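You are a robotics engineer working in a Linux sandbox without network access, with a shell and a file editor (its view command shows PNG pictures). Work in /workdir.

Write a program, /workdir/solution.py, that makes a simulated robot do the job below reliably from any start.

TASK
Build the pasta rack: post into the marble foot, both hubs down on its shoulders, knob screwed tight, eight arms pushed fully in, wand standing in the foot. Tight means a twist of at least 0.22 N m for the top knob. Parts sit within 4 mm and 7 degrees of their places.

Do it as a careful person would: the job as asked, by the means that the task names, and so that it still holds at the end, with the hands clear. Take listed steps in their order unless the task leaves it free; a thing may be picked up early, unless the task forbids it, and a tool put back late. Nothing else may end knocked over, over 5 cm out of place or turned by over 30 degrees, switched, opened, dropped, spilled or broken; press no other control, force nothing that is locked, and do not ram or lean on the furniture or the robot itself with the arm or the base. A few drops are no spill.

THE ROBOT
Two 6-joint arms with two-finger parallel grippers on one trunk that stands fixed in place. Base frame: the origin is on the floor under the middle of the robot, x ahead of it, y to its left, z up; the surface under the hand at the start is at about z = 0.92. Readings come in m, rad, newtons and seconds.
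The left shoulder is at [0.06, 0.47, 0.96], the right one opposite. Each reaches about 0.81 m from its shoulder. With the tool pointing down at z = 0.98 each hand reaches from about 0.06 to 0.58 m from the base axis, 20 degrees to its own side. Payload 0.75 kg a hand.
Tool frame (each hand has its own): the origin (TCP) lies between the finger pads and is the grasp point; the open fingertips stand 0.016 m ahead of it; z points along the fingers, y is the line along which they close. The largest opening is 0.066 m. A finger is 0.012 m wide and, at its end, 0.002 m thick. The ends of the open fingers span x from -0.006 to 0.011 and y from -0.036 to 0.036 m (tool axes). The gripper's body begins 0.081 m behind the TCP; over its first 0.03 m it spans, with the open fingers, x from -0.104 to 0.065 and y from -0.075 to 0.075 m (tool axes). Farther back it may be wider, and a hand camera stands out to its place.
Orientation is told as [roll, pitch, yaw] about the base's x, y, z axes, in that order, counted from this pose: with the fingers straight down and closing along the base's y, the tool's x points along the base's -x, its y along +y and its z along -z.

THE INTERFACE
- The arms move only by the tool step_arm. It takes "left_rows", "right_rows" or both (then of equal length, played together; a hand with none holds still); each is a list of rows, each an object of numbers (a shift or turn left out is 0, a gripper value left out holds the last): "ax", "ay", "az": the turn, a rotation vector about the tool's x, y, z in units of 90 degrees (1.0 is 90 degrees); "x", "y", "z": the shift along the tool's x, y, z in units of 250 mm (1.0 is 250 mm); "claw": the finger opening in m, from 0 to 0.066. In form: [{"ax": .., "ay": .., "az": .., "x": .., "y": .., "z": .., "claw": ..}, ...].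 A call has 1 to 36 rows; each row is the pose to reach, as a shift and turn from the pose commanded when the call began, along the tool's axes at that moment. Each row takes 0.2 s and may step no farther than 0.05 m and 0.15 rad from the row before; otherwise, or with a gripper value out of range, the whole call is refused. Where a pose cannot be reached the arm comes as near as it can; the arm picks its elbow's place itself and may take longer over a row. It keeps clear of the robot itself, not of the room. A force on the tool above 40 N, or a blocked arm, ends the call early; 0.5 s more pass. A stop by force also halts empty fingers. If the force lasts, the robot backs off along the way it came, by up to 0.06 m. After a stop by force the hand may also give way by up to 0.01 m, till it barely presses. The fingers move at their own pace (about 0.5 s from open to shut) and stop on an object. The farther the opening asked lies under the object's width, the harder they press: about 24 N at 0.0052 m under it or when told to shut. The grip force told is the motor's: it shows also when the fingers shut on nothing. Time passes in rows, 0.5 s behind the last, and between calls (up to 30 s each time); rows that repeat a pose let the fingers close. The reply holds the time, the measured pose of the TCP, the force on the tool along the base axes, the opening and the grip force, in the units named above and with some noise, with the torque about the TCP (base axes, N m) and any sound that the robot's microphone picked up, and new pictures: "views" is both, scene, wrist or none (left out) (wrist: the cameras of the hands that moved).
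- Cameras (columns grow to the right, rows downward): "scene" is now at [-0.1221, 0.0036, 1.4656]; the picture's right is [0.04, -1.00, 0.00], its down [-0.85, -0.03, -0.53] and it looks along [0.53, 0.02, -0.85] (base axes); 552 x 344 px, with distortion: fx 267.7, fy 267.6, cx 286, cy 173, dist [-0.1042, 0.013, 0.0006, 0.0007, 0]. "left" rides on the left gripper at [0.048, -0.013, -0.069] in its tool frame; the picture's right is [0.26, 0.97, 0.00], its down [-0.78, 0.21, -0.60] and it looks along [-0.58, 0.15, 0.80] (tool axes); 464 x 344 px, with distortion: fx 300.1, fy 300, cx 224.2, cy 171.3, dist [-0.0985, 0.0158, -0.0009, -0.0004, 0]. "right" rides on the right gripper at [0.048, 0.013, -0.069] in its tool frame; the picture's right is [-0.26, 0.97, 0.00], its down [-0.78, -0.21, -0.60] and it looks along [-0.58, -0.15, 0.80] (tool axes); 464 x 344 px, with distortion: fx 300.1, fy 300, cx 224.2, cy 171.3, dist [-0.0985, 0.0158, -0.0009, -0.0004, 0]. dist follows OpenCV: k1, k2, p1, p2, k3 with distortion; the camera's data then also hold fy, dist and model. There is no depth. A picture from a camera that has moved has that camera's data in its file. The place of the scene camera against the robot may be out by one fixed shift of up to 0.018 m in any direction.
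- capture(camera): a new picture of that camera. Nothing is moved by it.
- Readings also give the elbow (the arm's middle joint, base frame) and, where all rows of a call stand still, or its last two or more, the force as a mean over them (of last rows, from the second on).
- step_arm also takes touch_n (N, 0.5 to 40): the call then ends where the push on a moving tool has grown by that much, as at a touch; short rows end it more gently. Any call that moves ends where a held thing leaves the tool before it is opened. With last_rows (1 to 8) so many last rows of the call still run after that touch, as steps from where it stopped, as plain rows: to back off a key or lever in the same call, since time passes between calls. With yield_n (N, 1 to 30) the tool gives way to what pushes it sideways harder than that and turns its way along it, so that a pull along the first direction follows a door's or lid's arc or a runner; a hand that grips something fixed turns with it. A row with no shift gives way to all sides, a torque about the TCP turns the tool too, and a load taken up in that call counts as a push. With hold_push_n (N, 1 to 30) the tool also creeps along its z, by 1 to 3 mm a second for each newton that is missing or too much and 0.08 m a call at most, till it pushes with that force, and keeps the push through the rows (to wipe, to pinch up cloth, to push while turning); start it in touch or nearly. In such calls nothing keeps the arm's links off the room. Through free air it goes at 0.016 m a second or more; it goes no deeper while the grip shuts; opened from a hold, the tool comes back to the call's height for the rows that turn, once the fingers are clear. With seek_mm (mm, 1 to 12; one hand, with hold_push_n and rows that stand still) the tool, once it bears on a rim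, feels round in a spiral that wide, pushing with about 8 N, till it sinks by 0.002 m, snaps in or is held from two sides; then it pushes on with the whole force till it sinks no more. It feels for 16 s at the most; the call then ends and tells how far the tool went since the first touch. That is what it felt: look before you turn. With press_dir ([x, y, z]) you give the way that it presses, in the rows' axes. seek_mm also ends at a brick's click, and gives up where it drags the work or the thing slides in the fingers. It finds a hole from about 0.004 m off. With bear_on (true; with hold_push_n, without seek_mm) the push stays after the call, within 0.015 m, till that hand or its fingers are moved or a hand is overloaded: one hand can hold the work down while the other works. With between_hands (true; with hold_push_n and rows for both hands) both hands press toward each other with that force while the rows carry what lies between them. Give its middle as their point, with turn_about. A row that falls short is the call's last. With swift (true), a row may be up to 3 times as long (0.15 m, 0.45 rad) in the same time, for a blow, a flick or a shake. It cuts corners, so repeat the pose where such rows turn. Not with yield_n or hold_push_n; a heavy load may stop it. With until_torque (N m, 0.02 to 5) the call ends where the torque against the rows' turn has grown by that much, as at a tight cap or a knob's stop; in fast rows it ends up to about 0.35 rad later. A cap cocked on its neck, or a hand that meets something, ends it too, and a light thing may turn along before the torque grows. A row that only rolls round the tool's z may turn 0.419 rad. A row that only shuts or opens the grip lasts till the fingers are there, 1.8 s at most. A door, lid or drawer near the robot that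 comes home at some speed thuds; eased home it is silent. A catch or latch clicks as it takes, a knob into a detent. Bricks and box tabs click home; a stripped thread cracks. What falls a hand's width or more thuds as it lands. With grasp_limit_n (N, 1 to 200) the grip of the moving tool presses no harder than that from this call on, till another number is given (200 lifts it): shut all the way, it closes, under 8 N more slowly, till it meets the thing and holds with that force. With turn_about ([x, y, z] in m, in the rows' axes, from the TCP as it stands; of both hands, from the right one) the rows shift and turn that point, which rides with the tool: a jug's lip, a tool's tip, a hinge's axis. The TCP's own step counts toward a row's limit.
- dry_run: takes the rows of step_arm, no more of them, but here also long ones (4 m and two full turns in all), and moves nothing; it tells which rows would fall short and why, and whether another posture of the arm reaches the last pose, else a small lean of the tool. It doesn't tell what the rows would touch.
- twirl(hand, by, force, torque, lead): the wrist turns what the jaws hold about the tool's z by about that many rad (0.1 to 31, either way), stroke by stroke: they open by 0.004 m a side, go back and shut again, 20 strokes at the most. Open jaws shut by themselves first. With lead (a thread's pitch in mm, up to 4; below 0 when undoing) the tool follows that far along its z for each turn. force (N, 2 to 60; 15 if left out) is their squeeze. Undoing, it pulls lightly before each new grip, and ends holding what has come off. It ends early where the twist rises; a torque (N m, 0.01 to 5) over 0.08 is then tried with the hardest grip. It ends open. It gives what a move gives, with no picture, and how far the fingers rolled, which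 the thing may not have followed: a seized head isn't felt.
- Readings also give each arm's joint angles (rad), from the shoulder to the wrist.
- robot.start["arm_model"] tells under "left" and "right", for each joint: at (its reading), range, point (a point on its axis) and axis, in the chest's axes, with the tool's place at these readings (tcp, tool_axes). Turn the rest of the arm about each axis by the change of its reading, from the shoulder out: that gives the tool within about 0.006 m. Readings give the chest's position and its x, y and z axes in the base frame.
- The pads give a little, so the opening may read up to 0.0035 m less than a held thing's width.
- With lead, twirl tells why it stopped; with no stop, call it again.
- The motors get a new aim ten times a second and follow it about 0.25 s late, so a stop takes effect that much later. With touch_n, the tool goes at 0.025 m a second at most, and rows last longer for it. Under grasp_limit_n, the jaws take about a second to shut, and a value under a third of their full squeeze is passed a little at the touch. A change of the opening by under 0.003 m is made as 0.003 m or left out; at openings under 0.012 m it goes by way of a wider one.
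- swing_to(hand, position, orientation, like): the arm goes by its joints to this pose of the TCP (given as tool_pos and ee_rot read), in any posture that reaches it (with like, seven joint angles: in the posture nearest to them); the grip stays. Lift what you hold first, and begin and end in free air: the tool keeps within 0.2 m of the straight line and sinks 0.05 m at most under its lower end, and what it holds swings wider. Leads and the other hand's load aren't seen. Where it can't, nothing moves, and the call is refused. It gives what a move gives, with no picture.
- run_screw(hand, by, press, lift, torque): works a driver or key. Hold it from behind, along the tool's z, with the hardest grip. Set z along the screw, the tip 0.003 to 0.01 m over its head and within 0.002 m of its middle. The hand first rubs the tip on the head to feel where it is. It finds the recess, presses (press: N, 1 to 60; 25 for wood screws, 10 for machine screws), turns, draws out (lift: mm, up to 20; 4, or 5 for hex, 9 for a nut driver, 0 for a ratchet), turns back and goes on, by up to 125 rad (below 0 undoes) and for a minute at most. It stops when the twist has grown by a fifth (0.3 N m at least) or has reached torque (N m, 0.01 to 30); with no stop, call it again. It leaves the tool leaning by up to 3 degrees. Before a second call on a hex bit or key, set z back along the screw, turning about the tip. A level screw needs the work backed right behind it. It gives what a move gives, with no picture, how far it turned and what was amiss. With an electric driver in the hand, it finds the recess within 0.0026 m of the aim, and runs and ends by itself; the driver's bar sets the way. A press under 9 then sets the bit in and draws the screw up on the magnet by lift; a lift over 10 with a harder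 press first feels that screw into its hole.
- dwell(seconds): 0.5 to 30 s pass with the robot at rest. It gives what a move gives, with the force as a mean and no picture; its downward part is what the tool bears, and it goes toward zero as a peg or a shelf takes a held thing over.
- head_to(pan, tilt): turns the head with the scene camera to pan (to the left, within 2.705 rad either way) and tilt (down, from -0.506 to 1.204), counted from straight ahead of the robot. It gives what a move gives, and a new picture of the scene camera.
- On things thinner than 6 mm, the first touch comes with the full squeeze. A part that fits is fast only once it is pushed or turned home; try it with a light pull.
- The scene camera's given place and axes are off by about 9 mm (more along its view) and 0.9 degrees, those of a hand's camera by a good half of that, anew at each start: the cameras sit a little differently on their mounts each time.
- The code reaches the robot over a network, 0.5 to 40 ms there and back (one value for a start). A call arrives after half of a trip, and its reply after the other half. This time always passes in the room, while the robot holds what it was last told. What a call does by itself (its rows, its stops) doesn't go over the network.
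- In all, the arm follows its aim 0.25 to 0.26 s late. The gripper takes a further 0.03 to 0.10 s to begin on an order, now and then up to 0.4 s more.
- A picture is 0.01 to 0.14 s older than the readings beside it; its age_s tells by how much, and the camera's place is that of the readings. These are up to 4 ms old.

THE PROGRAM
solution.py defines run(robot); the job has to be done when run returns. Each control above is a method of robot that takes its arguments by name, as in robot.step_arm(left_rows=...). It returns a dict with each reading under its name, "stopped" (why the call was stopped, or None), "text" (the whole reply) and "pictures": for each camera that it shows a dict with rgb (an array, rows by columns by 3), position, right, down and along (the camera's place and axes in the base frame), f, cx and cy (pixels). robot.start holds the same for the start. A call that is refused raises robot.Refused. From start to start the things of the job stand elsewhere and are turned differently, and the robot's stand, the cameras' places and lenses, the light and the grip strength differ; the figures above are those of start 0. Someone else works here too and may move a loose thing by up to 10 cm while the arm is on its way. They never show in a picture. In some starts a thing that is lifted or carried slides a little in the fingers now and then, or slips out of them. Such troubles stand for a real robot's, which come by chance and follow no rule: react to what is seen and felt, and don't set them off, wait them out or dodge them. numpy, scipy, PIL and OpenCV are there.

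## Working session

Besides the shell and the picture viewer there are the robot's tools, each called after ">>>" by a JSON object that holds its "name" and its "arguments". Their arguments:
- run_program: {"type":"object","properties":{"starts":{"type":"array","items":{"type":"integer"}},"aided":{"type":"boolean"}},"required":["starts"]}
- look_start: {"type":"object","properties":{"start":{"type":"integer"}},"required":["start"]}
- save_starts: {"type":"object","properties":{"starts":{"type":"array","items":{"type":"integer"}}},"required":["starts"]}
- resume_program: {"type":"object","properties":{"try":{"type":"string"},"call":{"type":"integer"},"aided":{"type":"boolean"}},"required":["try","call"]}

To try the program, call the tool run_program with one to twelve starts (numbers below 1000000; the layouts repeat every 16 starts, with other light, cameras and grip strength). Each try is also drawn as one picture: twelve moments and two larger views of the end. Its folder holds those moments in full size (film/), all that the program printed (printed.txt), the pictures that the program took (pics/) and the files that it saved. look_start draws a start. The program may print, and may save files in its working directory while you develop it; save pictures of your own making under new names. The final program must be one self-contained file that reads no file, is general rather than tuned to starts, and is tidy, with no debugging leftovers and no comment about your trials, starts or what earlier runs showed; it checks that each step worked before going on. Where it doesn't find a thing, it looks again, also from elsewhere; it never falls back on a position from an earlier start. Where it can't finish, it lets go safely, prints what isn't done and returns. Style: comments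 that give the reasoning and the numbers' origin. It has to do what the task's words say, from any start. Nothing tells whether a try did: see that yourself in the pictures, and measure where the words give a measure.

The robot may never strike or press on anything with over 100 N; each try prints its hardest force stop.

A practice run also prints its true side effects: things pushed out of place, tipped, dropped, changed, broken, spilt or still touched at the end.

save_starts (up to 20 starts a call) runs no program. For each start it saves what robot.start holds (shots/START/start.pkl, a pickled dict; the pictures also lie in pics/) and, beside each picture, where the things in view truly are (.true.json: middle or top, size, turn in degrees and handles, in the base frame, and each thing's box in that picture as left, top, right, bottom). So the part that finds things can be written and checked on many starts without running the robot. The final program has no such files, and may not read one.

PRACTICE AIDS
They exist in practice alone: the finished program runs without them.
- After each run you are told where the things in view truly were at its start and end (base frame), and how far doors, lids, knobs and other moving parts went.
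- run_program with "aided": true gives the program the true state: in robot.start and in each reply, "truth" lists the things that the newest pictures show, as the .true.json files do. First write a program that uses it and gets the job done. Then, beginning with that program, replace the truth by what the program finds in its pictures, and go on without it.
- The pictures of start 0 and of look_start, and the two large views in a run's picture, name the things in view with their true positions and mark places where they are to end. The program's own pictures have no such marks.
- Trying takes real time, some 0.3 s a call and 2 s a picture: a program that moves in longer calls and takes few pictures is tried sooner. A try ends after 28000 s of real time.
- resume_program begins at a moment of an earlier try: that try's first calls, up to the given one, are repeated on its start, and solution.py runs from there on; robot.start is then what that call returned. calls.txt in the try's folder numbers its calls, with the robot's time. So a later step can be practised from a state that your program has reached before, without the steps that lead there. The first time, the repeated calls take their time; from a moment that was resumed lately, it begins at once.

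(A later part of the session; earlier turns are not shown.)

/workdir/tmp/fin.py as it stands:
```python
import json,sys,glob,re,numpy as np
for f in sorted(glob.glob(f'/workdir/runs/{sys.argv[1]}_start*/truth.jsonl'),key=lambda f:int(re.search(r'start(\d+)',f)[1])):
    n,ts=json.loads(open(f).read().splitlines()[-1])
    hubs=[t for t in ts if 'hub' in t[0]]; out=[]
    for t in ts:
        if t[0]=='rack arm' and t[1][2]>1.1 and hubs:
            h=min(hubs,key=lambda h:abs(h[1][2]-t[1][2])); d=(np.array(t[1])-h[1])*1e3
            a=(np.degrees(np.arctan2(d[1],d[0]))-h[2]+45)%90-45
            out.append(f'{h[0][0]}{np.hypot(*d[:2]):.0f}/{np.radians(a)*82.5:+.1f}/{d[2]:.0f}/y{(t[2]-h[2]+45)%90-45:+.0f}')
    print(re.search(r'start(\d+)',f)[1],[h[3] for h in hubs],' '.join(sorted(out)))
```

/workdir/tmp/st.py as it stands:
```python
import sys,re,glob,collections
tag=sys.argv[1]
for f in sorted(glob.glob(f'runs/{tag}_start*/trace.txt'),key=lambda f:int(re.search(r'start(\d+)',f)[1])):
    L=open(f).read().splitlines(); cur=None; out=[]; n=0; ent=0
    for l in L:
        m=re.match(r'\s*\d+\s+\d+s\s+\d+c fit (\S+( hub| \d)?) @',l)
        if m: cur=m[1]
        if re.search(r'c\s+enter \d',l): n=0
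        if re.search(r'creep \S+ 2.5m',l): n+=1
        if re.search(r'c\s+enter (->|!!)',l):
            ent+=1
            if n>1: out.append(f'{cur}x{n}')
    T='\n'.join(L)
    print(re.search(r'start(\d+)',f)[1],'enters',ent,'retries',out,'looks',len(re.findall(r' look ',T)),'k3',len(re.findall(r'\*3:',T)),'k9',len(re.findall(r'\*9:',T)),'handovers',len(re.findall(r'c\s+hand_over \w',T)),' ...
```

>>> {"name": "run_program", "arguments": {"starts": [40,41,42,43,44,45,46,47,48,49,50,51], "aided": true}}

```text
start 40: the program ran to its end; ended at 2158 s after 1218 calls; force stops 0; side effects: none; picture: runs/024_start40/film.png
truly, at the start (base frame, m): marble foot middle [0.403, 0.011, 0.937], turned -69.0 degrees; rack post middle [0.302, 0.287, 0.933], turned 91.0 degrees; pale hub middle [0.432, 0.311, 0.935], turned -174.0 degrees; dark hub middle [0.385, 0.193, 0.935], turned -180.0 degrees; rack arm middle [0.444, -0.143, 0.941], turned -2.0 degrees; rack arm middle [0.443, -0.176, 0.941], turned -2.0 degrees; rack arm middle [0.441, -0.209, 0.941], turned -2.0 degrees; rack arm middle [0.44, -0.242, 0.941], turned -2.0 degrees; rack arm middle [0.439, -0.275, 0.941], turned -2.0 degrees; rack arm middle [0.438, -0.308, 0.941], turned -2.0 degrees; rack arm middle [0.436, -0.341, 0.941], turned -2.0 degrees; rack arm middle [0.435, -0.374, 0.941], turned -2.0 degrees; red wand middle [0.426, -0.406, 0.941], turned -92.0 degrees; top knob middle [0.434, 0.397, 0.939], turned -131.0 degrees; notched rest middle [0.439, -0.276, 0.93], turned -92.0 degrees; water jug middle [0.62, -0.32, 1.0], turned -90.0 degrees
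truly, at the end (base frame, m): marble foot middle [0.403, 0.011, 0.937], turned -69.0 degrees; rack post middle [0.403, 0.011, 1.091], turned 111.0 degrees; pale hub middle [0.404, 0.011, 1.162], turned 111.0 degrees; dark hub middle [0.403, 0.011, 1.227], turned -115.0 degrees; rack arm middle [0.436, 0.087, 1.223], turned -113.0 degrees; rack arm middle [0.48, 0.042, 1.159], turned -158.0 degrees; rack arm middle [0.374, 0.088, 1.159], turned 111.0 degrees; rack arm middle [0.478, -0.023, 1.224], turned -25.0 degrees; rack arm middle [0.328, 0.046, 1.224], turned -25.0 degrees; rack arm middle [0.432, -0.066, 1.159], turned 110.0 degrees; rack arm middle [0.414, -0.279, 0.946], turned 18.0 degrees; rack arm middle [0.328, -0.022, 1.159], turned 24.0 degrees; red wand middle [0.426, -0.406, 0.941], turned -92.0 degrees; top knob middle [0.403, 0.011, 1.261], turned 114.0 degrees; notched rest middle [0.439, -0.275, 0.93], turned -92.0 degrees; tumbler middle [0.58, -0.46, 0.968], turned 176.0 degrees
truly, parts that move: kitchen scale tare button slides from 0 (shut) to 2 (open) mm: -0 at the start, -0 to -0 on the way, -0 at the end; peninsula top drawer slides from 0 (shut) to 395 (open) mm: 0 at the start, 0 to 0 on the way, 0 at the end
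Setback: the foot is not where it was.
Setback: the dark hub is not where it was.
Setback: injected drop.
The knob held against 0.45 N m.
Setback: injected drop.
Setback: the rod 7 is not where it was.
Setback: the rod 7 has been moved.
Setback: the rod 7 has moved.
Setback: the rod 7 has been moved.
Setback: the rod 7 has moved.
Setback: the rod 7 has been moved.
Setback: the rod 7 has moved.
Setback: the rod 7 has been moved.
Setback: the rod 7 has moved.
Setback: the rod 7 has been moved.
Setback: the rod 7 has moved.
Setback: the rod 7 has been moved.
Setback: the rod 7 has moved.
Setback: the rod 7 has been moved.
Not done: the rod 7.
Not done: the wand.
calls 1218 pictures 186 sim 2158s cpu 186s wall 2978s

start 41: the program ran to its end; ended at 1617 s after 574 calls; force stops 0; side effects: none; picture: runs/024_start41/film.png
truly, at the start (base frame, m): marble foot middle [0.415, -0.002, 0.937], turned -157.0 degrees; rack post middle [0.296, 0.293, 0.933], turned 94.0 degrees; pale hub middle [0.471, 0.302, 0.935], turned 33.0 degrees; dark hub middle [0.39, 0.179, 0.935], turned 103.0 degrees; rack arm middle [0.363, -0.167, 0.941], turned -3.0 degrees; rack arm middle [0.361, -0.2, 0.941], turned -3.0 degrees; rack arm middle [0.359, -0.233, 0.941], turned -3.0 degrees; rack arm middle [0.358, -0.265, 0.941], turned -3.0 degrees; rack arm middle [0.356, -0.298, 0.941], turned -3.0 degrees; rack arm middle [0.354, -0.331, 0.941], turned -3.0 degrees; rack arm middle [0.352, -0.364, 0.941], turned -3.0 degrees; rack arm middle [0.351, -0.397, 0.941], turned -3.0 degrees; red wand middle [0.341, -0.43, 0.941], turned -93.0 degrees; top knob middle [0.4, 0.41, 0.939], turned 114.0 degrees; notched rest middle [0.356, -0.3, 0.93], turned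 -93.0 degrees; water jug middle [0.62, -0.32, 1.0], turned -90.0 degrees
truly, at the end (base frame, m): marble foot middle [0.415, -0.002, 0.937], turned -157.0 degrees; rack post middle [0.414, -0.002, 1.091], turned 114.0 degrees; pale hub middle [0.414, -0.002, 1.162], turned -66.0 degrees; dark hub middle [0.414, -0.002, 1.227], turned 159.0 degrees; rack arm middle [0.363, -0.167, 0.941], turned -3.0 degrees; rack arm middle [0.361, -0.2, 0.941], turned -3.0 degrees; rack arm middle [0.359, -0.233, 0.941], turned -3.0 degrees; rack arm middle [0.358, -0.265, 0.941], turned -3.0 degrees; rack arm middle [0.356, -0.298, 0.941], turned -3.0 degrees; rack arm middle [0.354, -0.331, 0.941], turned -3.0 degrees; rack arm middle [0.352, -0.364, 0.941], turned -3.0 degrees; rack arm middle [0.351, -0.397, 0.941], turned -3.0 degrees; red wand middle [0.341, -0.43, 0.941], turned -93.0 degrees; top knob middle [0.312, 0.231, 0.941], turned 152.0 degrees; notched rest middle [0.356, -0.3, 0.93], turned -93.0 degrees; tumbler middle [0.58, -0.46, 0.968], turned 176.0 degrees
truly, parts that move: kitchen scale tare button slides from 0 (shut) to 2 (open) mm: -0 at the start, -0 to -0 on the way, -0 at the end; peninsula top drawer slides from 0 (shut) to 395 (open) mm: 0 at the start, 0 to 0 on the way, 0 at the end
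Setback: injected drop.
Setback: the knob is not where it was.
Setback: the knob has been moved.
Setback: the knob is not where it was.
Setback: the knob is not where it was.
Setback: the knob is not where it was.
Setback: the knob is not where it was.
Setback: the knob is not where it was.
Setback: the knob is not where it was.
Setback: the knob is not where it was.
Setback: the knob is not where it was.
Setback: the knob is not where it was.
Not done: the knob.
Not done: the rod 1.
Not done: the rod 2.
Not done: the rod 3.
Not done: the rod 4.
Not done: the rod 5.
Not done: the rod 6.
Not done: the rod 7.
Not done: the rod 8.
Not done: the wand.
calls 574 pictures 145 sim 1617s cpu 433s wall 2062s

start 42: the program ran to its end; ended at 1913 s after 1070 calls; force stops 0; side effects: none; picture: runs/024_start42/film.png
truly, at the start (base frame, m): marble foot middle [0.434, -0.026, 0.937], turned 2.0 degrees; rack post middle [0.312, 0.305, 0.933], turned 96.0 degrees; pale hub middle [0.44, 0.281, 0.935], turned 150.0 degrees; dark hub middle [0.422, 0.17, 0.935], turned 117.0 degrees; rack arm middle [0.44, -0.198, 0.941], turned -13.0 degrees; rack arm middle [0.432, -0.23, 0.941], turned -13.0 degrees; rack arm middle [0.425, -0.262, 0.941], turned -13.0 degrees; rack arm middle [0.417, -0.294, 0.941], turned -13.0 degrees; rack arm middle [0.409, -0.326, 0.941], turned -13.0 degrees; rack arm middle [0.402, -0.358, 0.941], turned -13.0 degrees; rack arm middle [0.394, -0.39, 0.941], turned -13.0 degrees; rack arm middle [0.387, -0.423, 0.941], turned -13.0 degrees; red wand middle [0.372, -0.453, 0.941], turned -103.0 degrees; top knob middle [0.496, 0.421, 0.939], turned 4.0 degrees; notched rest middle [0.409, -0.327, 0.93], turned -103.0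 degrees; tumbler middle [0.58, -0.46, 0.968], turned 176.0 degrees
truly, at the end (base frame, m): marble foot middle [0.434, -0.026, 0.937], turned 2.0 degrees; rack post middle [0.434, -0.026, 1.091], turned 92.0 degrees; pale hub middle [0.434, -0.026, 1.162], turned 1.0 degrees; dark hub middle [0.434, -0.026, 1.227], turned -43.0 degrees; rack arm middle [0.489, 0.035, 1.224], turned -132.0 degrees; rack arm middle [0.517, -0.025, 1.159], turned 1.0 degrees; rack arm middle [0.432, 0.056, 1.159], turned 92.0 degrees; rack arm middle [0.496, -0.082, 1.224], turned -42.0 degrees; rack arm middle [0.373, 0.029, 1.225], turned -43.0 degrees; rack arm middle [0.45, -0.362, 0.941], turned 17.0 degrees; rack arm middle [0.432, -0.11, 1.159], turned -92.0 degrees; rack arm middle [0.351, -0.03, 1.158], turned 3.0 degrees; red wand middle [0.372, -0.452, 0.941], turned -103.0 degrees; top knob middle [0.434, -0.026, 1.261], turned -112.0 degrees; notched rest middle [0.409, -0.326, 0.93], turned -103.0 degrees; tumbler middle [0.58, -0.46, 0.968], turned 176.0 degrees
truly, parts that move: kitchen scale tare button slides from 0 (shut) to 2 (open) mm: -0 at the start, -0 to -0 on the way, -0 at the end; nutcracker lever turns from -4 (shut) to 100 (open) degrees: 100 at the start, 100 to 100 on the way, 100 at the end; peninsula top drawer slides from 0 (shut) to 395 (open) mm: 0 at the start, 0 to 0 on the way, 0 at the end
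The knob held against 0.38 N m.
Setback: injected drop.
Setback: neither hand can take the rod 6.
Setback: neither hand can take the rod 6.
Setback: the rod 6 has been moved.
Setback: the rod 6 has moved.
Setback: the rod 6 has been moved.
Setback: neither hand can take the rod 6.
Setback: neither hand can take the rod 6.
Setback: neither hand can take the rod 6.
Setback: neither hand can take the rod 6.
Setback: neither hand can take the rod 6.
Setback: neither hand can take the rod 6.
Setback: neither hand can take the rod 6.
Setback: neither hand can take the rod 6.
Setback: neither hand can take the rod 6.
Setback: neither hand can take the rod 6.
Not done: the rod 6.
Not done: the wand.
calls 1070 pictures 156 sim 1913s cpu 171s wall 2818s

start 43: the program ran to its end; ended at 2309 s after 1220 calls; force stops 0; side effects: none; picture: runs/024_start43/film.png
truly, at the start (base frame, m): marble foot middle [0.417, 0.018, 0.937], turned -106.0 degrees; rack post middle [0.284, 0.304, 0.933], turned 90.0 degrees; pale hub middle [0.451, 0.511, 0.935], turned -52.0 degrees; dark hub middle [0.456, 0.208, 0.935], turned 12.0 degrees; rack arm middle [0.375, -0.126, 0.941], turned 7.0 degrees; rack arm middle [0.379, -0.159, 0.941], turned 7.0 degrees; rack arm middle [0.383, -0.191, 0.941], turned 7.0 degrees; rack arm middle [0.387, -0.224, 0.941], turned 7.0 degrees; rack arm middle [0.392, -0.257, 0.941], turned 7.0 degrees; rack arm middle [0.396, -0.29, 0.941], turned 7.0 degrees; rack arm middle [0.4, -0.322, 0.941], turned 7.0 degrees; rack arm middle [0.404, -0.355, 0.941], turned 7.0 degrees; red wand middle [0.401, -0.389, 0.941], turned -83.0 degrees; top knob middle [0.368, 0.299, 0.939], turned 78.0 degrees; notched rest middle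 [0.392, -0.258, 0.93], turned -83.0 degrees; orange half middle [0.6, -0.11, 0.951], turned -168.0 degrees
truly, at the end (base frame, m): marble foot middle [0.417, 0.018, 0.937], turned -107.0 degrees; rack post middle [0.417, 0.018, 1.091], turned 163.0 degrees; pale hub middle [0.417, 0.018, 1.162], turned 73.0 degrees; dark hub middle [0.417, 0.018, 1.227], turned 29.0 degrees; rack arm middle [0.49, 0.058, 1.223], turned -151.0 degrees; rack arm middle [0.443, 0.097, 1.159], turned 72.0 degrees; rack arm middle [0.376, 0.09, 1.224], turned 120.0 degrees; rack arm middle [0.634, 0.0, 0.942], turned 63.0 degrees; rack arm middle [0.458, -0.054, 1.224], turned 120.0 degrees; rack arm middle [0.338, 0.043, 1.159], turned -17.0 degrees; rack arm middle [0.394, -0.061, 1.16], turned 74.0 degrees; red wand middle [0.401, -0.389, 0.941], turned -83.0 degrees; top knob middle [0.417, 0.018, 1.261], turned 58.0 degrees; notched rest middle [0.392, -0.258, 0.93], turned -83.0 degrees; tumbler middle [0.58, -0.46, 0.968], turned 176.0 degrees; cup middle [0.584, -0.59, 0.957], turned 180.0 degrees
truly, parts that move: kitchen scale tare button slides from 0 (shut) to 2 (open) mm: -0 at the start, -0 to -0 on the way, -0 at the end; peninsula top drawer slides from 0 (shut) to 395 (open) mm: 0 at the start, 0 to 0 on the way, 0 at the end
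Setback: injected drop.
The knob held against 0.48 N m.
Setback: injected drop.
Setback: injected drop.
Setback: the rod 5 is not where it was.
Setback: the rod 5 is not where it was.
Setback: the rod 5 has moved.
Setback: the rod 5 has moved.
Setback: the rod 5 is not where it was.
Setback: the rod 5 has moved.
Setback: the rod 5 is not where it was.
Setback: the rod 5 is not where it was.
Setback: neither hand can take the rod 5.
Setback: neither hand can take the rod 5.
Setback: neither hand can take the rod 5.
Setback: neither hand can take the rod 5.
Setback: neither hand can take the rod 5.
Setback: neither hand can take the rod 5.
Not done: the rod 5.
Not done: the wand.
calls 1220 pictures 206 sim 2309s cpu 230s wall 3070s

start 44: the program ran to its end; ended at 2840 s after 1536 calls; force stops 1, the hardest at 40 N; side effects: none; picture: runs/024_start44/film.png
truly, at the start (base frame, m): marble foot middle [0.463, -0.023, 0.937], turned 82.0 degrees; rack post middle [0.364, 0.267, 0.933], turned 83.0 degrees; pale hub middle [0.527, 0.442, 0.935], turned 54.0 degrees; dark hub middle [0.458, 0.308, 0.935], turned 95.0 degrees; rack arm middle [0.421, -0.219, 0.941], turned 2.0 degrees; rack arm middle [0.422, -0.252, 0.941], turned 2.0 degrees; rack arm middle [0.424, -0.285, 0.941], turned 2.0 degrees; rack arm middle [0.425, -0.318, 0.941], turned 2.0 degrees; rack arm middle [0.427, -0.351, 0.941], turned 2.0 degrees; rack arm middle [0.428, -0.384, 0.941], turned 2.0 degrees; rack arm middle [0.429, -0.417, 0.941], turned 2.0 degrees; rack arm middle [0.431, -0.45, 0.941], turned 2.0 degrees; red wand middle [0.425, -0.483, 0.941], turned -88.0 degrees; top knob middle [0.45, 0.133, 0.939], turned 82.0 degrees; notched rest middle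 [0.427, -0.352, 0.93], turned -88.0 degrees; water jug middle [0.67, -0.37, 1.0], turned -90.0 degrees
truly, at the end (base frame, m): marble foot middle [0.463, -0.023, 0.937], turned 82.0 degrees; rack post middle [0.463, -0.023, 1.091], turned 82.0 degrees; pale hub middle [0.463, -0.023, 1.162], turned 82.0 degrees; dark hub middle [0.463, -0.023, 1.227], turned -53.0 degrees; rack arm middle [0.53, 0.026, 1.223], turned -144.0 degrees; rack arm middle [0.475, 0.059, 1.159], turned 82.0 degrees; rack arm middle [0.413, 0.042, 1.224], turned 127.0 degrees; rack arm middle [0.513, -0.089, 1.224], turned -53.0 degrees; rack arm middle [0.381, -0.011, 1.159], turned -8.0 degrees; rack arm middle [0.451, -0.105, 1.158], turned -99.0 degrees; rack arm middle [0.397, -0.073, 1.225], turned -143.0 degrees; red wand middle [0.521, 0.021, 1.008], turned 90.0 degrees; top knob middle [0.463, -0.023, 1.261], turned 16.0 degrees; notched rest middle [0.427, -0.35, 0.93], turned -88.0 degrees; tumbler middle [0.63, -0.51, 0.968], turned 176.0 degrees; teapot middle [0.21, -0.88, 0.979], turned 180.0 degrees
truly, parts that move: kitchen scale tare button slides from 0 (shut) to 2 (open) mm: -0 at the start, -0 to -0 on the way, -0 at the end; peninsula top drawer slides from 0 (shut) to 395 (open) mm: 0 at the start, 0 to 0 on the way, 0 at the end
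Setback: the dark hub has been moved.
The knob held against 0.51 N m.
Setback: injected drop.
Setback: injected drop.
Setback: the right arm was stopped: stopped in row 1 (right hand): the force on the tool passed its limit at 4
Setback: the left arm was stopped: out of reach.
calls 1536 pictures 239 sim 2840s cpu 255s wall 3926s

start 45: the program ran to its end; ended at 276 s after 134 calls; force stops 0; side effects: none; picture: runs/024_start45/film.png
truly, at the start (base frame, m): marble foot middle [0.374, -0.008, 0.937], turned 50.0 degrees; rack post middle [0.31, 0.296, 0.933], turned 91.0 degrees; pale hub middle [0.472, 0.341, 0.935], turned -56.0 degrees; dark hub middle [0.472, 0.198, 0.935], turned 172.0 degrees; rack arm middle [0.337, -0.189, 0.941], turned 2.0 degrees; rack arm middle [0.338, -0.222, 0.941], turned 2.0 degrees; rack arm middle [0.339, -0.255, 0.941], turned 2.0 degrees; rack arm middle [0.34, -0.288, 0.941], turned 2.0 degrees; rack arm middle [0.341, -0.321, 0.941], turned 2.0 degrees; rack arm middle [0.342, -0.354, 0.941], turned 2.0 degrees; rack arm middle [0.343, -0.387, 0.941], turned 2.0 degrees; rack arm middle [0.344, -0.42, 0.941], turned 2.0 degrees; red wand middle [0.338, -0.453, 0.941], turned -88.0 degrees; top knob middle [0.62, 0.459, 0.939], turned -32.0 degrees; notched rest middle [0.341, -0.322, 0.93], turned -88.0 degrees; tumbler middle [0.58, -0.46, 0.968], turned 176.0 degrees
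truly, at the end (base frame, m): marble foot middle [0.374, -0.008, 0.937], turned 50.0 degrees; rack post middle [0.374, -0.008, 1.091], turned 140.0 degrees; pale hub middle [0.505, 0.052, 0.935], turned -176.0 degrees; dark hub middle [0.472, 0.198, 0.935], turned 172.0 degrees; rack arm middle [0.337, -0.189, 0.941], turned 2.0 degrees; rack arm middle [0.338, -0.222, 0.941], turned 2.0 degrees; rack arm middle [0.339, -0.255, 0.941], turned 2.0 degrees; rack arm middle [0.34, -0.288, 0.941], turned 2.0 degrees; rack arm middle [0.341, -0.321, 0.941], turned 2.0 degrees; rack arm middle [0.342, -0.354, 0.941], turned 2.0 degrees; rack arm middle [0.343, -0.387, 0.941], turned 2.0 degrees; rack arm middle [0.344, -0.42, 0.941], turned 2.0 degrees; red wand middle [0.338, -0.453, 0.941], turned -88.0 degrees; top knob middle [0.62, 0.459, 0.939], turned -32.0 degrees; notched rest middle [0.341, -0.322, 0.93], turned -88.0 degrees; tumbler middle [0.58, -0.46, 0.968], turned 176.0 degrees
truly, parts that move: kitchen scale tare button slides from 0 (shut) to 2 (open) mm: -0 at the start, -0 to -0 on the way, -0 at the end; peninsula top drawer slides from 0 (shut) to 395 (open) mm: 0 at the start, 0 to 0 on the way, 0 at the end
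Setback: injected drop.
Setback: neither hand can take the pale hub.
Setback: neither hand can take the pale hub.
Setback: neither hand can take the pale hub.
Setback: neither hand can take the pale hub.
Setback: neither hand can take the pale hub.
Setback: neither hand can take the pale hub.
Setback: neither hand can take the pale hub.
Setback: neither hand can take the pale hub.
Setback: neither hand can take the pale hub.
Setback: neither hand can take the pale hub.
Setback: neither hand can take the pale hub.
Not done: the pale hub.
Not done: the dark hub.
Not done: the knob.
Not done: the rod 1.
Not done: the rod 2.
Not done: the rod 3.
Not done: the rod 4.
Not done: the rod 5.
Not done: the rod 6.
Not done: the rod 7.
Not done: the rod 8.
Not done: the wand.
calls 134 pictures 26 sim 276s cpu 38s wall 363s

start 46: the program ran to its end; ended at 1319 s after 445 calls; force stops 0; side effects: pr knob on the floor; picture: runs/024_start46/film.png
truly, at the start (base frame, m): marble foot middle [0.409, -0.043, 0.937], turned -93.0 degrees; rack post middle [0.361, 0.233, 0.933], turned 98.0 degrees; pale hub middle [0.471, 0.086, 0.935], turned 93.0 degrees; dark hub middle [0.496, 0.426, 0.935], turned -22.0 degrees; rack arm middle [0.397, -0.217, 0.941], turned -6.0 degrees; rack arm middle [0.394, -0.25, 0.941], turned -6.0 degrees; rack arm middle [0.39, -0.283, 0.941], turned -6.0 degrees; rack arm middle [0.387, -0.316, 0.941], turned -6.0 degrees; rack arm middle [0.384, -0.349, 0.941], turned -6.0 degrees; rack arm middle [0.381, -0.382, 0.941], turned -6.0 degrees; rack arm middle [0.378, -0.414, 0.941], turned -6.0 degrees; rack arm middle [0.375, -0.447, 0.941], turned -6.0 degrees; red wand middle [0.364, -0.479, 0.941], turned -96.0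 degrees; top knob middle [0.548, 0.174, 0.939], turned -87.0 degrees; notched rest middle [0.384, -0.35, 0.93], turned -96.0 degrees; water jug middle [0.67, -0.37, 1.0], turned -90.0 degrees
truly, at the end (base frame, m): marble foot middle [0.409, -0.043, 0.937], turned -93.0 degrees; rack post middle [0.409, -0.043, 1.091], turned 87.0 degrees; pale hub middle [0.409, -0.043, 1.162], turned -3.0 degrees; dark hub middle [0.41, -0.043, 1.227], turned -138.0 degrees; rack arm middle [0.397, -0.217, 0.941], turned -6.0 degrees; rack arm middle [0.394, -0.25, 0.941], turned -6.0 degrees; rack arm middle [0.39, -0.283, 0.941], turned -6.0 degrees; rack arm middle [0.387, -0.316, 0.941], turned -6.0 degrees; rack arm middle [0.384, -0.349, 0.941], turned -6.0 degrees; rack arm middle [0.381, -0.382, 0.941], turned -6.0 degrees; rack arm middle [0.378, -0.414, 0.941], turned -6.0 degrees; rack arm middle [0.375, -0.447, 0.941], turned -6.0 degrees; red wand middle [0.364, -0.479, 0.941], turned -96.0 degrees; notched rest middle [0.384, -0.35, 0.93], turned -96.0 degrees; tumbler middle [0.63, -0.51, 0.968], turned 176.0 degrees
truly, parts that move: peninsula top drawer slides from 0 (shut) to 395 (open) mm: 0 at the start, 0 to 0 on the way, 0 at the end; kitchen scale tare button slides from 0 (shut) to 2 (open) mm: -0 at the start, -0 to -0 on the way, -0 at the end
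Setback: injected drop.
Setback: not found: knob.
Setback: not found: knob.
Setback: not found: knob.
Setback: not found: knob.
Setback: neither hand can take the knob.
Setback: neither hand can take the knob.
Setback: neither hand can take the knob.
Setback: neither hand can take the knob.
Setback: neither hand can take the knob.
Setback: neither hand can take the knob.
Setback: neither hand can take the knob.
Not done: the knob.
Not done: the rod 1.
Not done: the rod 2.
Not done: the rod 3.
Not done: the rod 4.
Not done: the rod 5.
Not done: the rod 6.
Not done: the rod 7.
Not done: the rod 8.
Not done: the wand.
calls 445 pictures 107 sim 1319s cpu 402s wall 1757s

start 47: the program ran to its end; ended at 3405 s after 1797 calls; force stops 0; side effects: walnut was pushed out of place; picture: runs/024_start47/film.png
truly, at the start (base frame, m): marble foot middle [0.406, -0.002, 0.937], turned -101.0 degrees; rack post middle [0.34, 0.273, 0.933], turned 92.0 degrees; pale hub middle [0.488, 0.448, 0.935], turned -124.0 degrees; dark hub middle [0.419, 0.209, 0.935], turned 146.0 degrees; rack arm middle [0.436, -0.193, 0.941], turned -5.0 degrees; rack arm middle [0.433, -0.226, 0.941], turned -5.0 degrees; rack arm middle [0.431, -0.259, 0.941], turned -5.0 degrees; rack arm middle [0.428, -0.292, 0.941], turned -5.0 degrees; rack arm middle [0.425, -0.325, 0.941], turned -5.0 degrees; rack arm middle [0.422, -0.358, 0.941], turned -5.0 degrees; rack arm middle [0.419, -0.391, 0.941], turned -5.0 degrees; rack arm middle [0.417, -0.424, 0.941], turned -5.0 degrees; red wand middle [0.406, -0.456, 0.941], turned -95.0 degrees; top knob middle [0.284, 0.3, 0.939], turned 5.0 degrees; notched rest middle [0.425, -0.326, 0.93], turned -95.0 degrees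; water jug middle [0.62, -0.32, 1.0], turned -90.0 degrees
truly, at the end (base frame, m): marble foot middle [0.41, -0.007, 0.937], turned -97.0 degrees; rack post middle [0.41, -0.007, 1.091], turned 84.0 degrees; pale hub middle [0.41, -0.007, 1.162], turned 176.0 degrees; dark hub middle [0.41, -0.007, 1.227], turned 129.0 degrees; rack arm middle [0.474, 0.045, 1.224], turned 40.0 degrees; rack arm middle [0.4, -0.092, 1.158], turned 82.0 degrees; rack arm middle [0.345, -0.059, 1.225], turned -142.0 degrees; rack arm middle [0.415, 0.076, 1.158], turned 86.0 degrees; rack arm middle [0.358, 0.057, 1.224], turned 129.0 degrees; rack arm middle [0.462, -0.071, 1.224], turned 129.0 degrees; rack arm middle [0.327, -0.002, 1.159], turned 176.0 degrees; red wand middle [0.352, -0.053, 1.008], turned 1.0 degrees; top knob middle [0.41, -0.007, 1.261], turned -50.0 degrees; tumbler middle [0.58, -0.46, 0.968], turned 176.0 degrees; cup middle [0.584, -0.59, 0.957], turned 180.0 degrees; walnut middle [0.459, 0.2, 0.934], turned -139.0 degrees
truly, parts that move: soda maker gas button slides from 0 (shut) to 7 (open) mm: -0 at the start, -0 to -0 on the way, -0 at the end; kitchen scale tare button slides from 0 (shut) to 2 (open) mm: -0 at the start, -0 to -0 on the way, -0 at the end; peninsula top drawer slides from 0 (shut) to 395 (open) mm: 0 at the start, 0 to 0 on the way, 0 at the end; peninsula second drawer slides from 0 (shut) to 395 (open) mm: 0 at the start, 0 to 0 on the way, 0 at the end
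Setback: the foot is not where it was.
Setback: injected drop.
The knob held against 0.46 N m.
Setback: injected drop.
Setback: the rod 2 is not where it was.
Setback: the rod 2 is not where it was.
Setback: injected drop.
Setback: neither hand can take the rod 3.
Setback: neither hand can take the rod 3.
Setback: the rod 2 has been moved.
Setback: the rod 2 is not where it was.
Setback: the rod 2 is not where it was.
Setback: the rod 2 does not go in.
Setback: the rod 2 is not where it was.
Setback: the rest has been moved.
Setback: the rest has been moved.
Setback: the right arm cannot go straight to its goal.
Setback: the left arm was stopped: stopped in row 4 (right hand): the held thing left the tool; the commanded 
Setback: the wand is not where it was.
Setback: the right arm was stopped: out of reach.
calls 1797 pictures 323 sim 3405s cpu 359s wall 4831s

start 48: the program ran to its end; ended at 2572 s after 1487 calls; force stops 0; side effects: none; picture: runs/024_start48/film.png
truly, at the start (base frame, m): marble foot middle [0.381, 0.0, 0.937], turned 16.0 degrees; rack post middle [0.311, 0.324, 0.933], turned 93.0 degrees; pale hub middle [0.433, 0.272, 0.935], turned 66.0 degrees; dark hub middle [0.415, 0.155, 0.935], turned -67.0 degrees; rack arm middle [0.354, -0.142, 0.941], turned 12.0 degrees; rack arm middle [0.36, -0.174, 0.941], turned 12.0 degrees; rack arm middle [0.367, -0.207, 0.941], turned 12.0 degrees; rack arm middle [0.373, -0.239, 0.941], turned 12.0 degrees; rack arm middle [0.38, -0.271, 0.941], turned 12.0 degrees; rack arm middle [0.387, -0.304, 0.941], turned 12.0 degrees; rack arm middle [0.393, -0.336, 0.941], turned 12.0 degrees; rack arm middle [0.4, -0.368, 0.941], turned 12.0 degrees; red wand middle [0.399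, -0.402, 0.941], turned -78.0 degrees; top knob middle [0.378, 0.397, 0.939], turned 126.0 degrees; notched rest middle [0.38, -0.273, 0.93], turned -78.0 degrees; water jug middle [0.62, -0.32, 1.0], turned -90.0 degrees
truly, at the end (base frame, m): marble foot middle [0.381, 0.0, 0.937], turned 16.0 degrees; rack post middle [0.381, 0.0, 1.091], turned 106.0 degrees; pale hub middle [0.381, 0.001, 1.162], turned -74.0 degrees; dark hub middle [0.381, 0.0, 1.227], turned -119.0 degrees; rack arm middle [0.422, 0.072, 1.224], turned -119.0 degrees; rack arm middle [0.359, 0.08, 1.159], turned -75.0 degrees; rack arm middle [0.454, -0.039, 1.224], turned 152.0 degrees; rack arm middle [0.309, 0.041, 1.224], turned -30.0 degrees; rack arm middle [0.405, -0.078, 1.159], turned 107.0 degrees; rack arm middle [0.302, -0.024, 1.159], turned -162.0 degrees; rack arm middle [0.341, -0.072, 1.224], turned 61.0 degrees; red wand middle [0.446, -0.036, 1.008], turned -26.0 degrees; top knob middle [0.381, 0.0, 1.261], turned -18.0 degrees; notched rest middle [0.381, -0.273, 0.93], turned -78.0 degrees; tumbler middle [0.58, -0.46, 0.968], turned 176.0 degrees; cup middle [0.584, -0.59, 0.957], turned 180.0 degrees
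truly, parts that move: kitchen scale tare button slides from 0 (shut) to 2 (open) mm: -0 at the start, -0 to -0 on the way, -0 at the end; peninsula top drawer slides from 0 (shut) to 395 (open) mm: 0 at the start, 0 to 0 on the way, 0 at the end
The knob held against 0.29 N m.
Setback: injected drop.
Setback: injected drop.
Setback: the wand has been moved.
Setback: the wand has moved.
Setback: the wand has been moved.
Setback: the wand is not where it was.
Setback: the wand is not where it was.
calls 1487 pictures 238 sim 2572s cpu 250s wall 3579s

start 49: the program ran to its end; ended at 2451 s after 1361 calls; force stops 0; side effects: none; picture: runs/024_start49/film.png
truly, at the start (base frame, m): marble foot middle [0.426, -0.01, 0.937], turned 66.0 degrees; rack post middle [0.329, 0.286, 0.933], turned 88.0 degrees; pale hub middle [0.415, 0.229, 0.935], turned 22.0 degrees; dark hub middle [0.429, 0.347, 0.935], turned 53.0 degrees; rack arm middle [0.386, -0.184, 0.941], turned -2.0 degrees; rack arm middle [0.385, -0.217, 0.941], turned -2.0 degrees; rack arm middle [0.383, -0.25, 0.941], turned -2.0 degrees; rack arm middle [0.382, -0.283, 0.941], turned -2.0 degrees; rack arm middle [0.381, -0.316, 0.941], turned -2.0 degrees; rack arm middle [0.38, -0.349, 0.941], turned -2.0 degrees; rack arm middle [0.378, -0.382, 0.941], turned -2.0 degrees; rack arm middle [0.377, -0.415, 0.941], turned -2.0 degrees; red wand middle [0.368, -0.447, 0.941], turned -92.0 degrees; top knob middle [0.487, 0.132, 0.939], turned -75.0 degrees; notched rest middle [0.381, -0.317, 0.93], turned -92.0 degrees; water jug middle [0.62, -0.32, 1.0], turned -90.0 degrees
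truly, at the end (base frame, m): marble foot middle [0.426, -0.01, 0.937], turned 66.0 degrees; rack post middle [0.426, -0.01, 1.091], turned 156.0 degrees; pale hub middle [0.426, -0.01, 1.162], turned 65.0 degrees; dark hub middle [0.426, -0.009, 1.227], turned 111.0 degrees; rack arm middle [0.46, 0.066, 1.159], turned -114.0 degrees; rack arm middle [0.504, 0.018, 1.224], turned 18.0 degrees; rack arm middle [0.396, 0.068, 1.224], turned 111.0 degrees; rack arm middle [0.5, -0.046, 1.158], turned -26.0 degrees; rack arm middle [0.35, 0.024, 1.159], turned -24.0 degrees; rack arm middle [0.456, -0.087, 1.224], turned 111.0 degrees; rack arm middle [0.349, -0.039, 1.224], turned -159.0 degrees; rack arm middle [0.39, -0.084, 1.159], turned -116.0 degrees; red wand middle [0.494, 0.017, 1.008], turned 10.0 degrees; top knob middle [0.426, -0.01, 1.261], turned -130.0 degrees; notched rest middle [0.378, -0.312, 0.93], turned -92.0 degrees; tumbler middle [0.58, -0.46, 0.968], turned 176.0 degrees
truly, parts that move: kitchen scale tare button slides from 0 (shut) to 2 (open) mm: -0 at the start, -0 to -0 on the way, -0 at the end; peninsula top drawer slides from 0 (shut) to 395 (open) mm: 0 at the start, 0 to 0 on the way, 0 at the end
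Setback: injected drop.
The knob held against 0.28 N m.
Setback: injected drop.
Setback: injected drop.
Setback: the rod 8 has been moved.
Setback: neither hand can get at the rod 2.
Setback: neither hand can get at the rod 2.
calls 1361 pictures 216 sim 2451s cpu 234s wall 3423s

start 50: the program ran to its end; ended at 2677 s after 1408 calls; force stops 0; side effects: none; picture: runs/024_start50/film.png
truly, at the start (base frame, m): marble foot middle [0.43, -0.031, 0.937], turned -97.0 degrees; rack post middle [0.34, 0.305, 0.933], turned 91.0 degrees; pale hub middle [0.534, 0.288, 0.935], turned 118.0 degrees; dark hub middle [0.453, 0.123, 0.935], turned -26.0 degrees; rack arm middle [0.44, -0.158, 0.941], turned 5.0 degrees; rack arm middle [0.443, -0.191, 0.941], turned 5.0 degrees; rack arm middle [0.445, -0.224, 0.941], turned 5.0 degrees; rack arm middle [0.448, -0.257, 0.941], turned 5.0 degrees; rack arm middle [0.451, -0.29, 0.941], turned 5.0 degrees; rack arm middle [0.453, -0.323, 0.941], turned 5.0 degrees; rack arm middle [0.456, -0.356, 0.941], turned 5.0 degrees; rack arm middle [0.459, -0.388, 0.941], turned 5.0 degrees; red wand middle [0.454, -0.422, 0.941], turned -85.0 degrees; top knob middle [0.4, 0.45, 0.939], turned -165.0 degrees; notched rest middle [0.451, -0.291, 0.93], turned -85.0 degrees; water jug middle [0.67, -0.32, 1.0], turned -90.0 degrees
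truly, at the end (base frame, m): marble foot middle [0.43, -0.031, 0.937], turned -97.0 degrees; rack post middle [0.43, -0.031, 1.091], turned 82.0 degrees; pale hub middle [0.43, -0.031, 1.162], turned 172.0 degrees; dark hub middle [0.43, -0.031, 1.227], turned -144.0 degrees; rack arm middle [0.496, 0.019, 1.224], turned -143.0 degrees; rack arm middle [0.44, 0.051, 1.159], turned 83.0 degrees; rack arm middle [0.512, -0.042, 1.159], turned -7.0 degrees; rack arm middle [0.381, 0.036, 1.224], turned 126.0 degrees; rack arm middle [0.478, -0.099, 1.224], turned -55.0 degrees; rack arm middle [0.347, -0.02, 1.159], turned -7.0 degrees; rack arm middle [0.421, -0.113, 1.159], turned 84.0 degrees; rack arm middle [0.363, -0.08, 1.223], turned 36.0 degrees; red wand middle [0.372, -0.077, 1.008], turned 46.0 degrees; top knob middle [0.43, -0.031, 1.261], turned 0.0 degrees; notched rest middle [0.457, -0.29, 0.93], turned -85.0 degrees; teapot middle [0.21, -0.83, 0.979], turned 180.0 degrees
truly, parts that move: kitchen scale tare button slides from 0 (shut) to 2 (open) mm: -0 at the start, -0 to -0 on the way, -0 at the end; peninsula top drawer slides from 0 (shut) to 395 (open) mm: 0 at the start, 0 to 0 on the way, 0 at the end; peninsula second drawer slides from 0 (shut) to 395 (open) mm: 0 at the start, 0 to 0 on the way, 0 at the end
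The knob held against 0.38 N m.
Setback: the right arm was stopped: stopped in row 27 (right hand): the held thing left the tool; the commande
Setback: the left arm was stopped: out of reach.
Setback: injected drop.
Setback: injected drop.
calls 1408 pictures 245 sim 2677s cpu 258s wall 3641s

start 51: the program ran to its end; ended at 2269 s after 1179 calls; force stops 0; side effects: none; picture: runs/024_start51/film.png
truly, at the start (base frame, m): marble foot middle [0.398, -0.013, 0.937], turned 94.0 degrees; rack post middle [0.297, 0.311, 0.933], turned 93.0 degrees; pale hub middle [0.384, 0.218, 0.935], turned -87.0 degrees; dark hub middle [0.488, 0.145, 0.935], turned -85.0 degrees; rack arm middle [0.327, -0.145, 0.941], turned 14.0 degrees; rack arm middle [0.335, -0.177, 0.941], turned 14.0 degrees; rack arm middle [0.343, -0.209, 0.941], turned 14.0 degrees; rack arm middle [0.351, -0.241, 0.941], turned 14.0 degrees; rack arm middle [0.358, -0.273, 0.941], turned 14.0 degrees; rack arm middle [0.366, -0.305, 0.941], turned 14.0 degrees; rack arm middle [0.374, -0.337, 0.941], turned 14.0 degrees; rack arm middle [0.382, -0.369, 0.941], turned 14.0 degrees; red wand middle [0.383, -0.403, 0.941], turned -76.0 degrees; top knob middle [0.407, 0.318, 0.939], turned -77.0 degrees; notched rest middle [0.359, -0.274, 0.93], turned -76.0 degrees; water jug middle [0.62, -0.32, 1.0], turned -90.0 degrees
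truly, at the end (base frame, m): marble foot middle [0.419, -0.047, 0.937], turned 68.0 degrees; rack post middle [0.419, -0.047, 1.091], turned 68.0 degrees; pale hub middle [0.419, -0.047, 1.162], turned 156.0 degrees; dark hub middle [0.419, -0.046, 1.227], turned 112.0 degrees; rack arm middle [0.494, -0.012, 1.224], turned -155.0 degrees; rack arm middle [0.525, -0.084, 0.965], turned -20.0 degrees; rack arm middle [0.45, 0.03, 1.158], turned -111.0 degrees; rack arm middle [0.458, -0.012, 0.96], turned -24.0 degrees; rack arm middle [0.386, 0.03, 1.224], turned 113.0 degrees; rack arm middle [0.344, -0.011, 1.159], turned -26.0 degrees; rack arm middle [0.449, -0.123, 1.223], turned 112.0 degrees; red wand middle [0.383, -0.403, 0.941], turned -76.0 degrees; top knob middle [0.419, -0.047, 1.261], turned 142.0 degrees; notched rest middle [0.358, -0.273, 0.93], turned -76.0 degrees; tumbler middle [0.58, -0.46, 0.968], turned 176.0 degrees; cup middle [0.584, -0.59, 0.957], turned 180.0 degrees
truly, parts that move: kitchen scale tare button slides from 0 (shut) to 2 (open) mm: -0 at the start, -0 to -0 on the way, -0 at the end; peninsula top drawer slides from 0 (shut) to 395 (open) mm: 0 at the start, 0 to 0 on the way, 0 at the end
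The knob held against 0.43 N m.
Setback: injected drop.
Setback: the rod 2 is not in its seat.
Setback: the rod 2 has been moved.
Setback: injected drop.
Setback: neither hand can take the rod 5.
Setback: neither hand can take the rod 5.
Setback: the rod 5 has been moved.
Setback: the rod 2 is not where it was.
Setback: the rod 2 has moved.
Setback: the rod 2 is not where it was.
Setback: neither hand can take the rod 5.
Setback: neither hand can take the rod 5.
Setback: neither hand can take the rod 5.
Setback: neither hand can take the rod 2.
Setback: neither hand can take the rod 2.
Setback: neither hand can take the rod 2.
Setback: neither hand can take the rod 5.
Setback: neither hand can take the rod 5.
Setback: neither hand can take the rod 5.
Not done: the rod 2.
Not done: the rod 5.
Not done: the wand.
calls 1179 pictures 190 sim 2269s cpu 262s wall 3195s
```

```bash
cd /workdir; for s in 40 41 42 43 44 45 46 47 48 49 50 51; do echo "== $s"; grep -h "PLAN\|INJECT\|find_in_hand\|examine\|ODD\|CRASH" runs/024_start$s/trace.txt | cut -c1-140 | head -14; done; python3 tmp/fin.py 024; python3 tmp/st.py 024
```

```text
== 40
   0     0s    0c PLAN {'dark hub': 'drop', 'rod 2': 'slide', 'wand': 'drop', 'rod 7': 'drop'}
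 252   480s   54c       INJECT drop dark hub at [ 0.32 -0.02  1.34]
 732  1280s   91c       INJECT slide rod 2 at [0.32 0.13 1.11]
1065  1859s  148c     INJECT drop rod 7 at [ 0.41 -0.28  1.  ]
== 41
   0     0s    1c PLAN {'knob': 'drop', 'rod 8': 'slide', 'rod 5': 'drop', 'wand': 'drop'}
 316   542s   68c       INJECT drop knob at [0.42 0.31 1.03]
== 42
   0     0s    1c PLAN {'rod 2': 'slide', 'rod 6': 'drop', 'wand': 'drop'}
 665  1181s   89c     INJECT slide rod 2 at [ 0.63 -0.23  1.3 ]
 892  1557s  131c     INJECT drop rod 6 at [ 0.45 -0.37  1.05]
== 43
   0     0s    0c PLAN {'dark hub': 'drop', 'wand': 'slide', 'rod 2': 'drop', 'rod 5': 'drop'}
 186   328s   39c       INJECT drop dark hub at [0.3  0.16 1.11]
 688  1216s   98c       INJECT drop rod 2 at [ 0.36 -0.12  1.03]
 901  1595s  133c     INJECT drop rod 5 at [ 0.48 -0.13  1.16]
== 44
   0     0s    0c PLAN {'rod 7': 'slide', 'rod 8': 'drop', 'rod 4': 'drop'}
 918  1643s  117c     INJECT drop rod 4 at [0.31 0.05 1.26]
1199  2156s  179c     INJECT slide rod 7 at [ 0.4  -0.48  1.03]
1268  2281s  192c     INJECT drop rod 8 at [ 0.4  -0.31  1.08]
== 45
   0     0s    1c PLAN {'pale hub': 'drop', 'rod 3': 'slide', 'rod 7': 'drop', 'rod 4': 'drop'}
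 101   210s   28c       INJECT drop pale hub at [0.39 0.12 1.12]
== 46
   0     0s    1c PLAN {'knob': 'drop', 'rod 2': 'slide', 'rod 1': 'drop', 'rod 8': 'drop'}
 277   503s   61c       INJECT drop knob at [ 0.35 -0.04  1.04]
== 47
   0     0s    1c PLAN {'pale hub': 'drop', 'rod 4': 'slide', 'rod 2': 'drop', 'rod 3': 'drop'}
 109   238s   30c       INJECT drop pale hub at [0.48 0.45 1.  ]
 709  1241s   90c       INJECT drop rod 2 at [ 0.41 -0.09  1.41]
 830  1478s  115c       INJECT drop rod 3 at [ 0.42 -0.1   1.25]
 872  1576s  133c       INJECT slide rod 4 at [ 0.44 -0.2   1.15]
1211  2194s  199c         find_in_hand rod 2 -> False [0. 0. 0. 0. 0. 0.]
1442  2610s  262c         find_in_hand rod 3 -> False [0. 0. 0. 0. 0. 0.]
1444  2616s  265c         find_in_hand rod 3 -> False [0. 0. 0. 0. 0. 0.]
1463  2672s  278c         find_in_hand rod 3 -> False [0. 0. 0. 0. 0. 0.]
== 48
   0     0s    0c PLAN {'rod 7': 'slide', 'rod 4': 'drop', 'wand': 'drop'}
 859  1459s  100c     INJECT drop rod 4 at [ 0.46 -0.17  1.08]
1090  1834s  144c     INJECT slide rod 7 at [ 0.25 -0.04  1.15]
1228  2050s  172c     INJECT drop wand at [ 0.41 -0.33  1.01]
== 49
   0     0s    1c PLAN {'pale hub': 'drop', 'rod 1': 'slide', 'rod 8': 'drop', 'rod 2': 'drop'}
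 101   226s   27c       INJECT drop pale hub at [0.36 0.06 1.15]
 679  1178s   89c       INJECT slide rod 1 at [0.25 0.13 1.13]
 761  1304s   99c       INJECT drop rod 2 at [ 0.38 -0.22  1.02]
1129  1940s  166c     INJECT drop rod 8 at [ 0.41 -0.41  1.01]
== 50
   0     0s    1c PLAN {'rod 2': 'slide', 'rod 7': 'drop', 'rod 8': 'drop'}
1021  1839s  159c     INJECT drop rod 7 at [ 0.43 -0.21  1.09]
1109  2027s  177c     INJECT drop rod 8 at [ 0.32 -0.31  1.21]
== 51
   0     0s    1c PLAN {'rod 6': 'slide', 'rod 2': 'drop', 'rod 5': 'drop'}
 676  1218s   93c     INJECT drop rod 2 at [ 0.53 -0.1   1.24]
 920  1737s  169c     INJECT drop rod 5 at [0.38 0.08 1.23]
 951  1823s  184c     INJECT slide rod 6 at [0.35 0.03 1.33]
40 [0, 180] d82/+0.9/-3/y+0 d83/+2.2/-4/y+2 d83/-0.0/-3/y+0 p82/+1.7/-3/y+1 p82/-1.5/-3/y-1 p83/+0.4/-3/y+0 p83/+3.6/-3/y+3
41 [0, 180] 
42 [0, 0] d82/+1.4/-2/y+0 d82/+1.4/-3/y+1 d84/+1.3/-3/y+1 p82/+0.6/-3/y+1 p83/+2.5/-4/y+2 p83/-0.4/-3/y+0 p84/-3.4/-3/y-3
43 [0, 180] d83/+0.9/-3/y+1 d83/+0.9/-3/y+1 d83/-0.4/-4/y+0 p82/+1.1/-2/y+1 p83/-0.8/-3/y+0 p83/-1.8/-3/y-1
44 [180, 0] d82/+0.8/-3/y+0 d83/+0.2/-2/y+0 d83/+0.2/-3/y+0 d83/-1.2/-4/y-1 p83/-0.5/-3/y+0 p83/-0.5/-3/y+0 p83/-0.5/-4/y+0 p83/-0.5/-4/y-1
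45 [180, 0] 
46 [180, 0] 
47 [180, 0] d82/+0.1/-3/y+0 d82/+0.1/-3/y+0 d82/+0.1/-3/y+1 d83/-0.5/-2/y-1 p83/+0.8/-3/y+0 p83/+0.8/-3/y+1 p83/+0.8/-4/y+0 p86/-3.9/-4/y-4
48 [0, 180] d82/-0.1/-3/y+0 d83/+1.3/-3/y+1 d83/-0.9/-3/y+0 d83/-0.9/-3/y-1 p82/-0.6/-3/y-1 p83/+1.3/-3/y+1 p83/+2.2/-3/y+2 p84/+1.0/-3/y+1
49 [0, 0] d83/+0.4/-3/y+0 d83/+0.4/-3/y+0 d83/-2.7/-3/y-3 d84/+0.1/-3/y+0 p82/-1.4/-3/y-1 p82/-1.4/-4/y-1 p83/+1.3/-3/y+1 p83/+1.3/-3/y+1
50 [0, 0] d83/+0.3/-3/y+0 d83/+0.3/-4/y+0 d83/+1.7/-3/y+1 d83/-1.1/-3/y-1 p82/+2.5/-3/y+2 p83/+0.5/-3/y+1 p83/+1.5/-3/y+1 p84/+0.6/-3/y+1
51 [180, 0] d82/+3.4/-3/y+3 d83/+2.1/-3/y+1 d83/-1.0/-4/y+0 p83/+3.0/-4/y+3 p83/-2.4/-3/y-2
40 enters 14 retries ['rod 6x2'] looks 140 k3 59 k9 14 handovers 5 takes 27 1218  2158s  186c 
41 enters 6 retries ['postx2'] looks 58 k3 44 k9 13 handovers 2 takes 15  574  1617s  433c 
42 enters 14 retries [] looks 126 k3 50 k9 5 handovers 4 takes 15 1070  1913s  171c 
43 enters 14 retries [] looks 138 k3 75 k9 11 handovers 6 takes 23 1220  2309s  230c 
44 enters 16 retries [] looks 198 k3 114 k9 5 handovers 7 takes 19 1536  2840s  255c 
45 enters 1 retries [] looks 20 k3 1 k9 0 handovers 1 takes 2  134   276s   38c 
46 enters 6 retries [] looks 44 k3 21 k9 4 handovers 2 takes 4  445  1319s  402c 
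47 enters 18 retries ['rod 2x4'] looks 246 k3 171 k9 23 handovers 11 takes 27 1797  3405s  359c 
48 enters 16 retries ['rod 6x2'] looks 192 k3 90 k9 8 handovers 5 takes 21 1487  2572s  250c 
49 enters 16 retries ['pale hubx2'] looks 176 k3 71 k9 5 handovers 6 takes 18 1361  2451s  234c 
50 enters 16 retries [] looks 201 k3 136 k9 13 handovers 7 takes 18 1408  2677s  258c 
51 enters 14 retries [] looks 144 k3 89 k9 25 handovers 4 takes 18 1179  2269s  262c 
```

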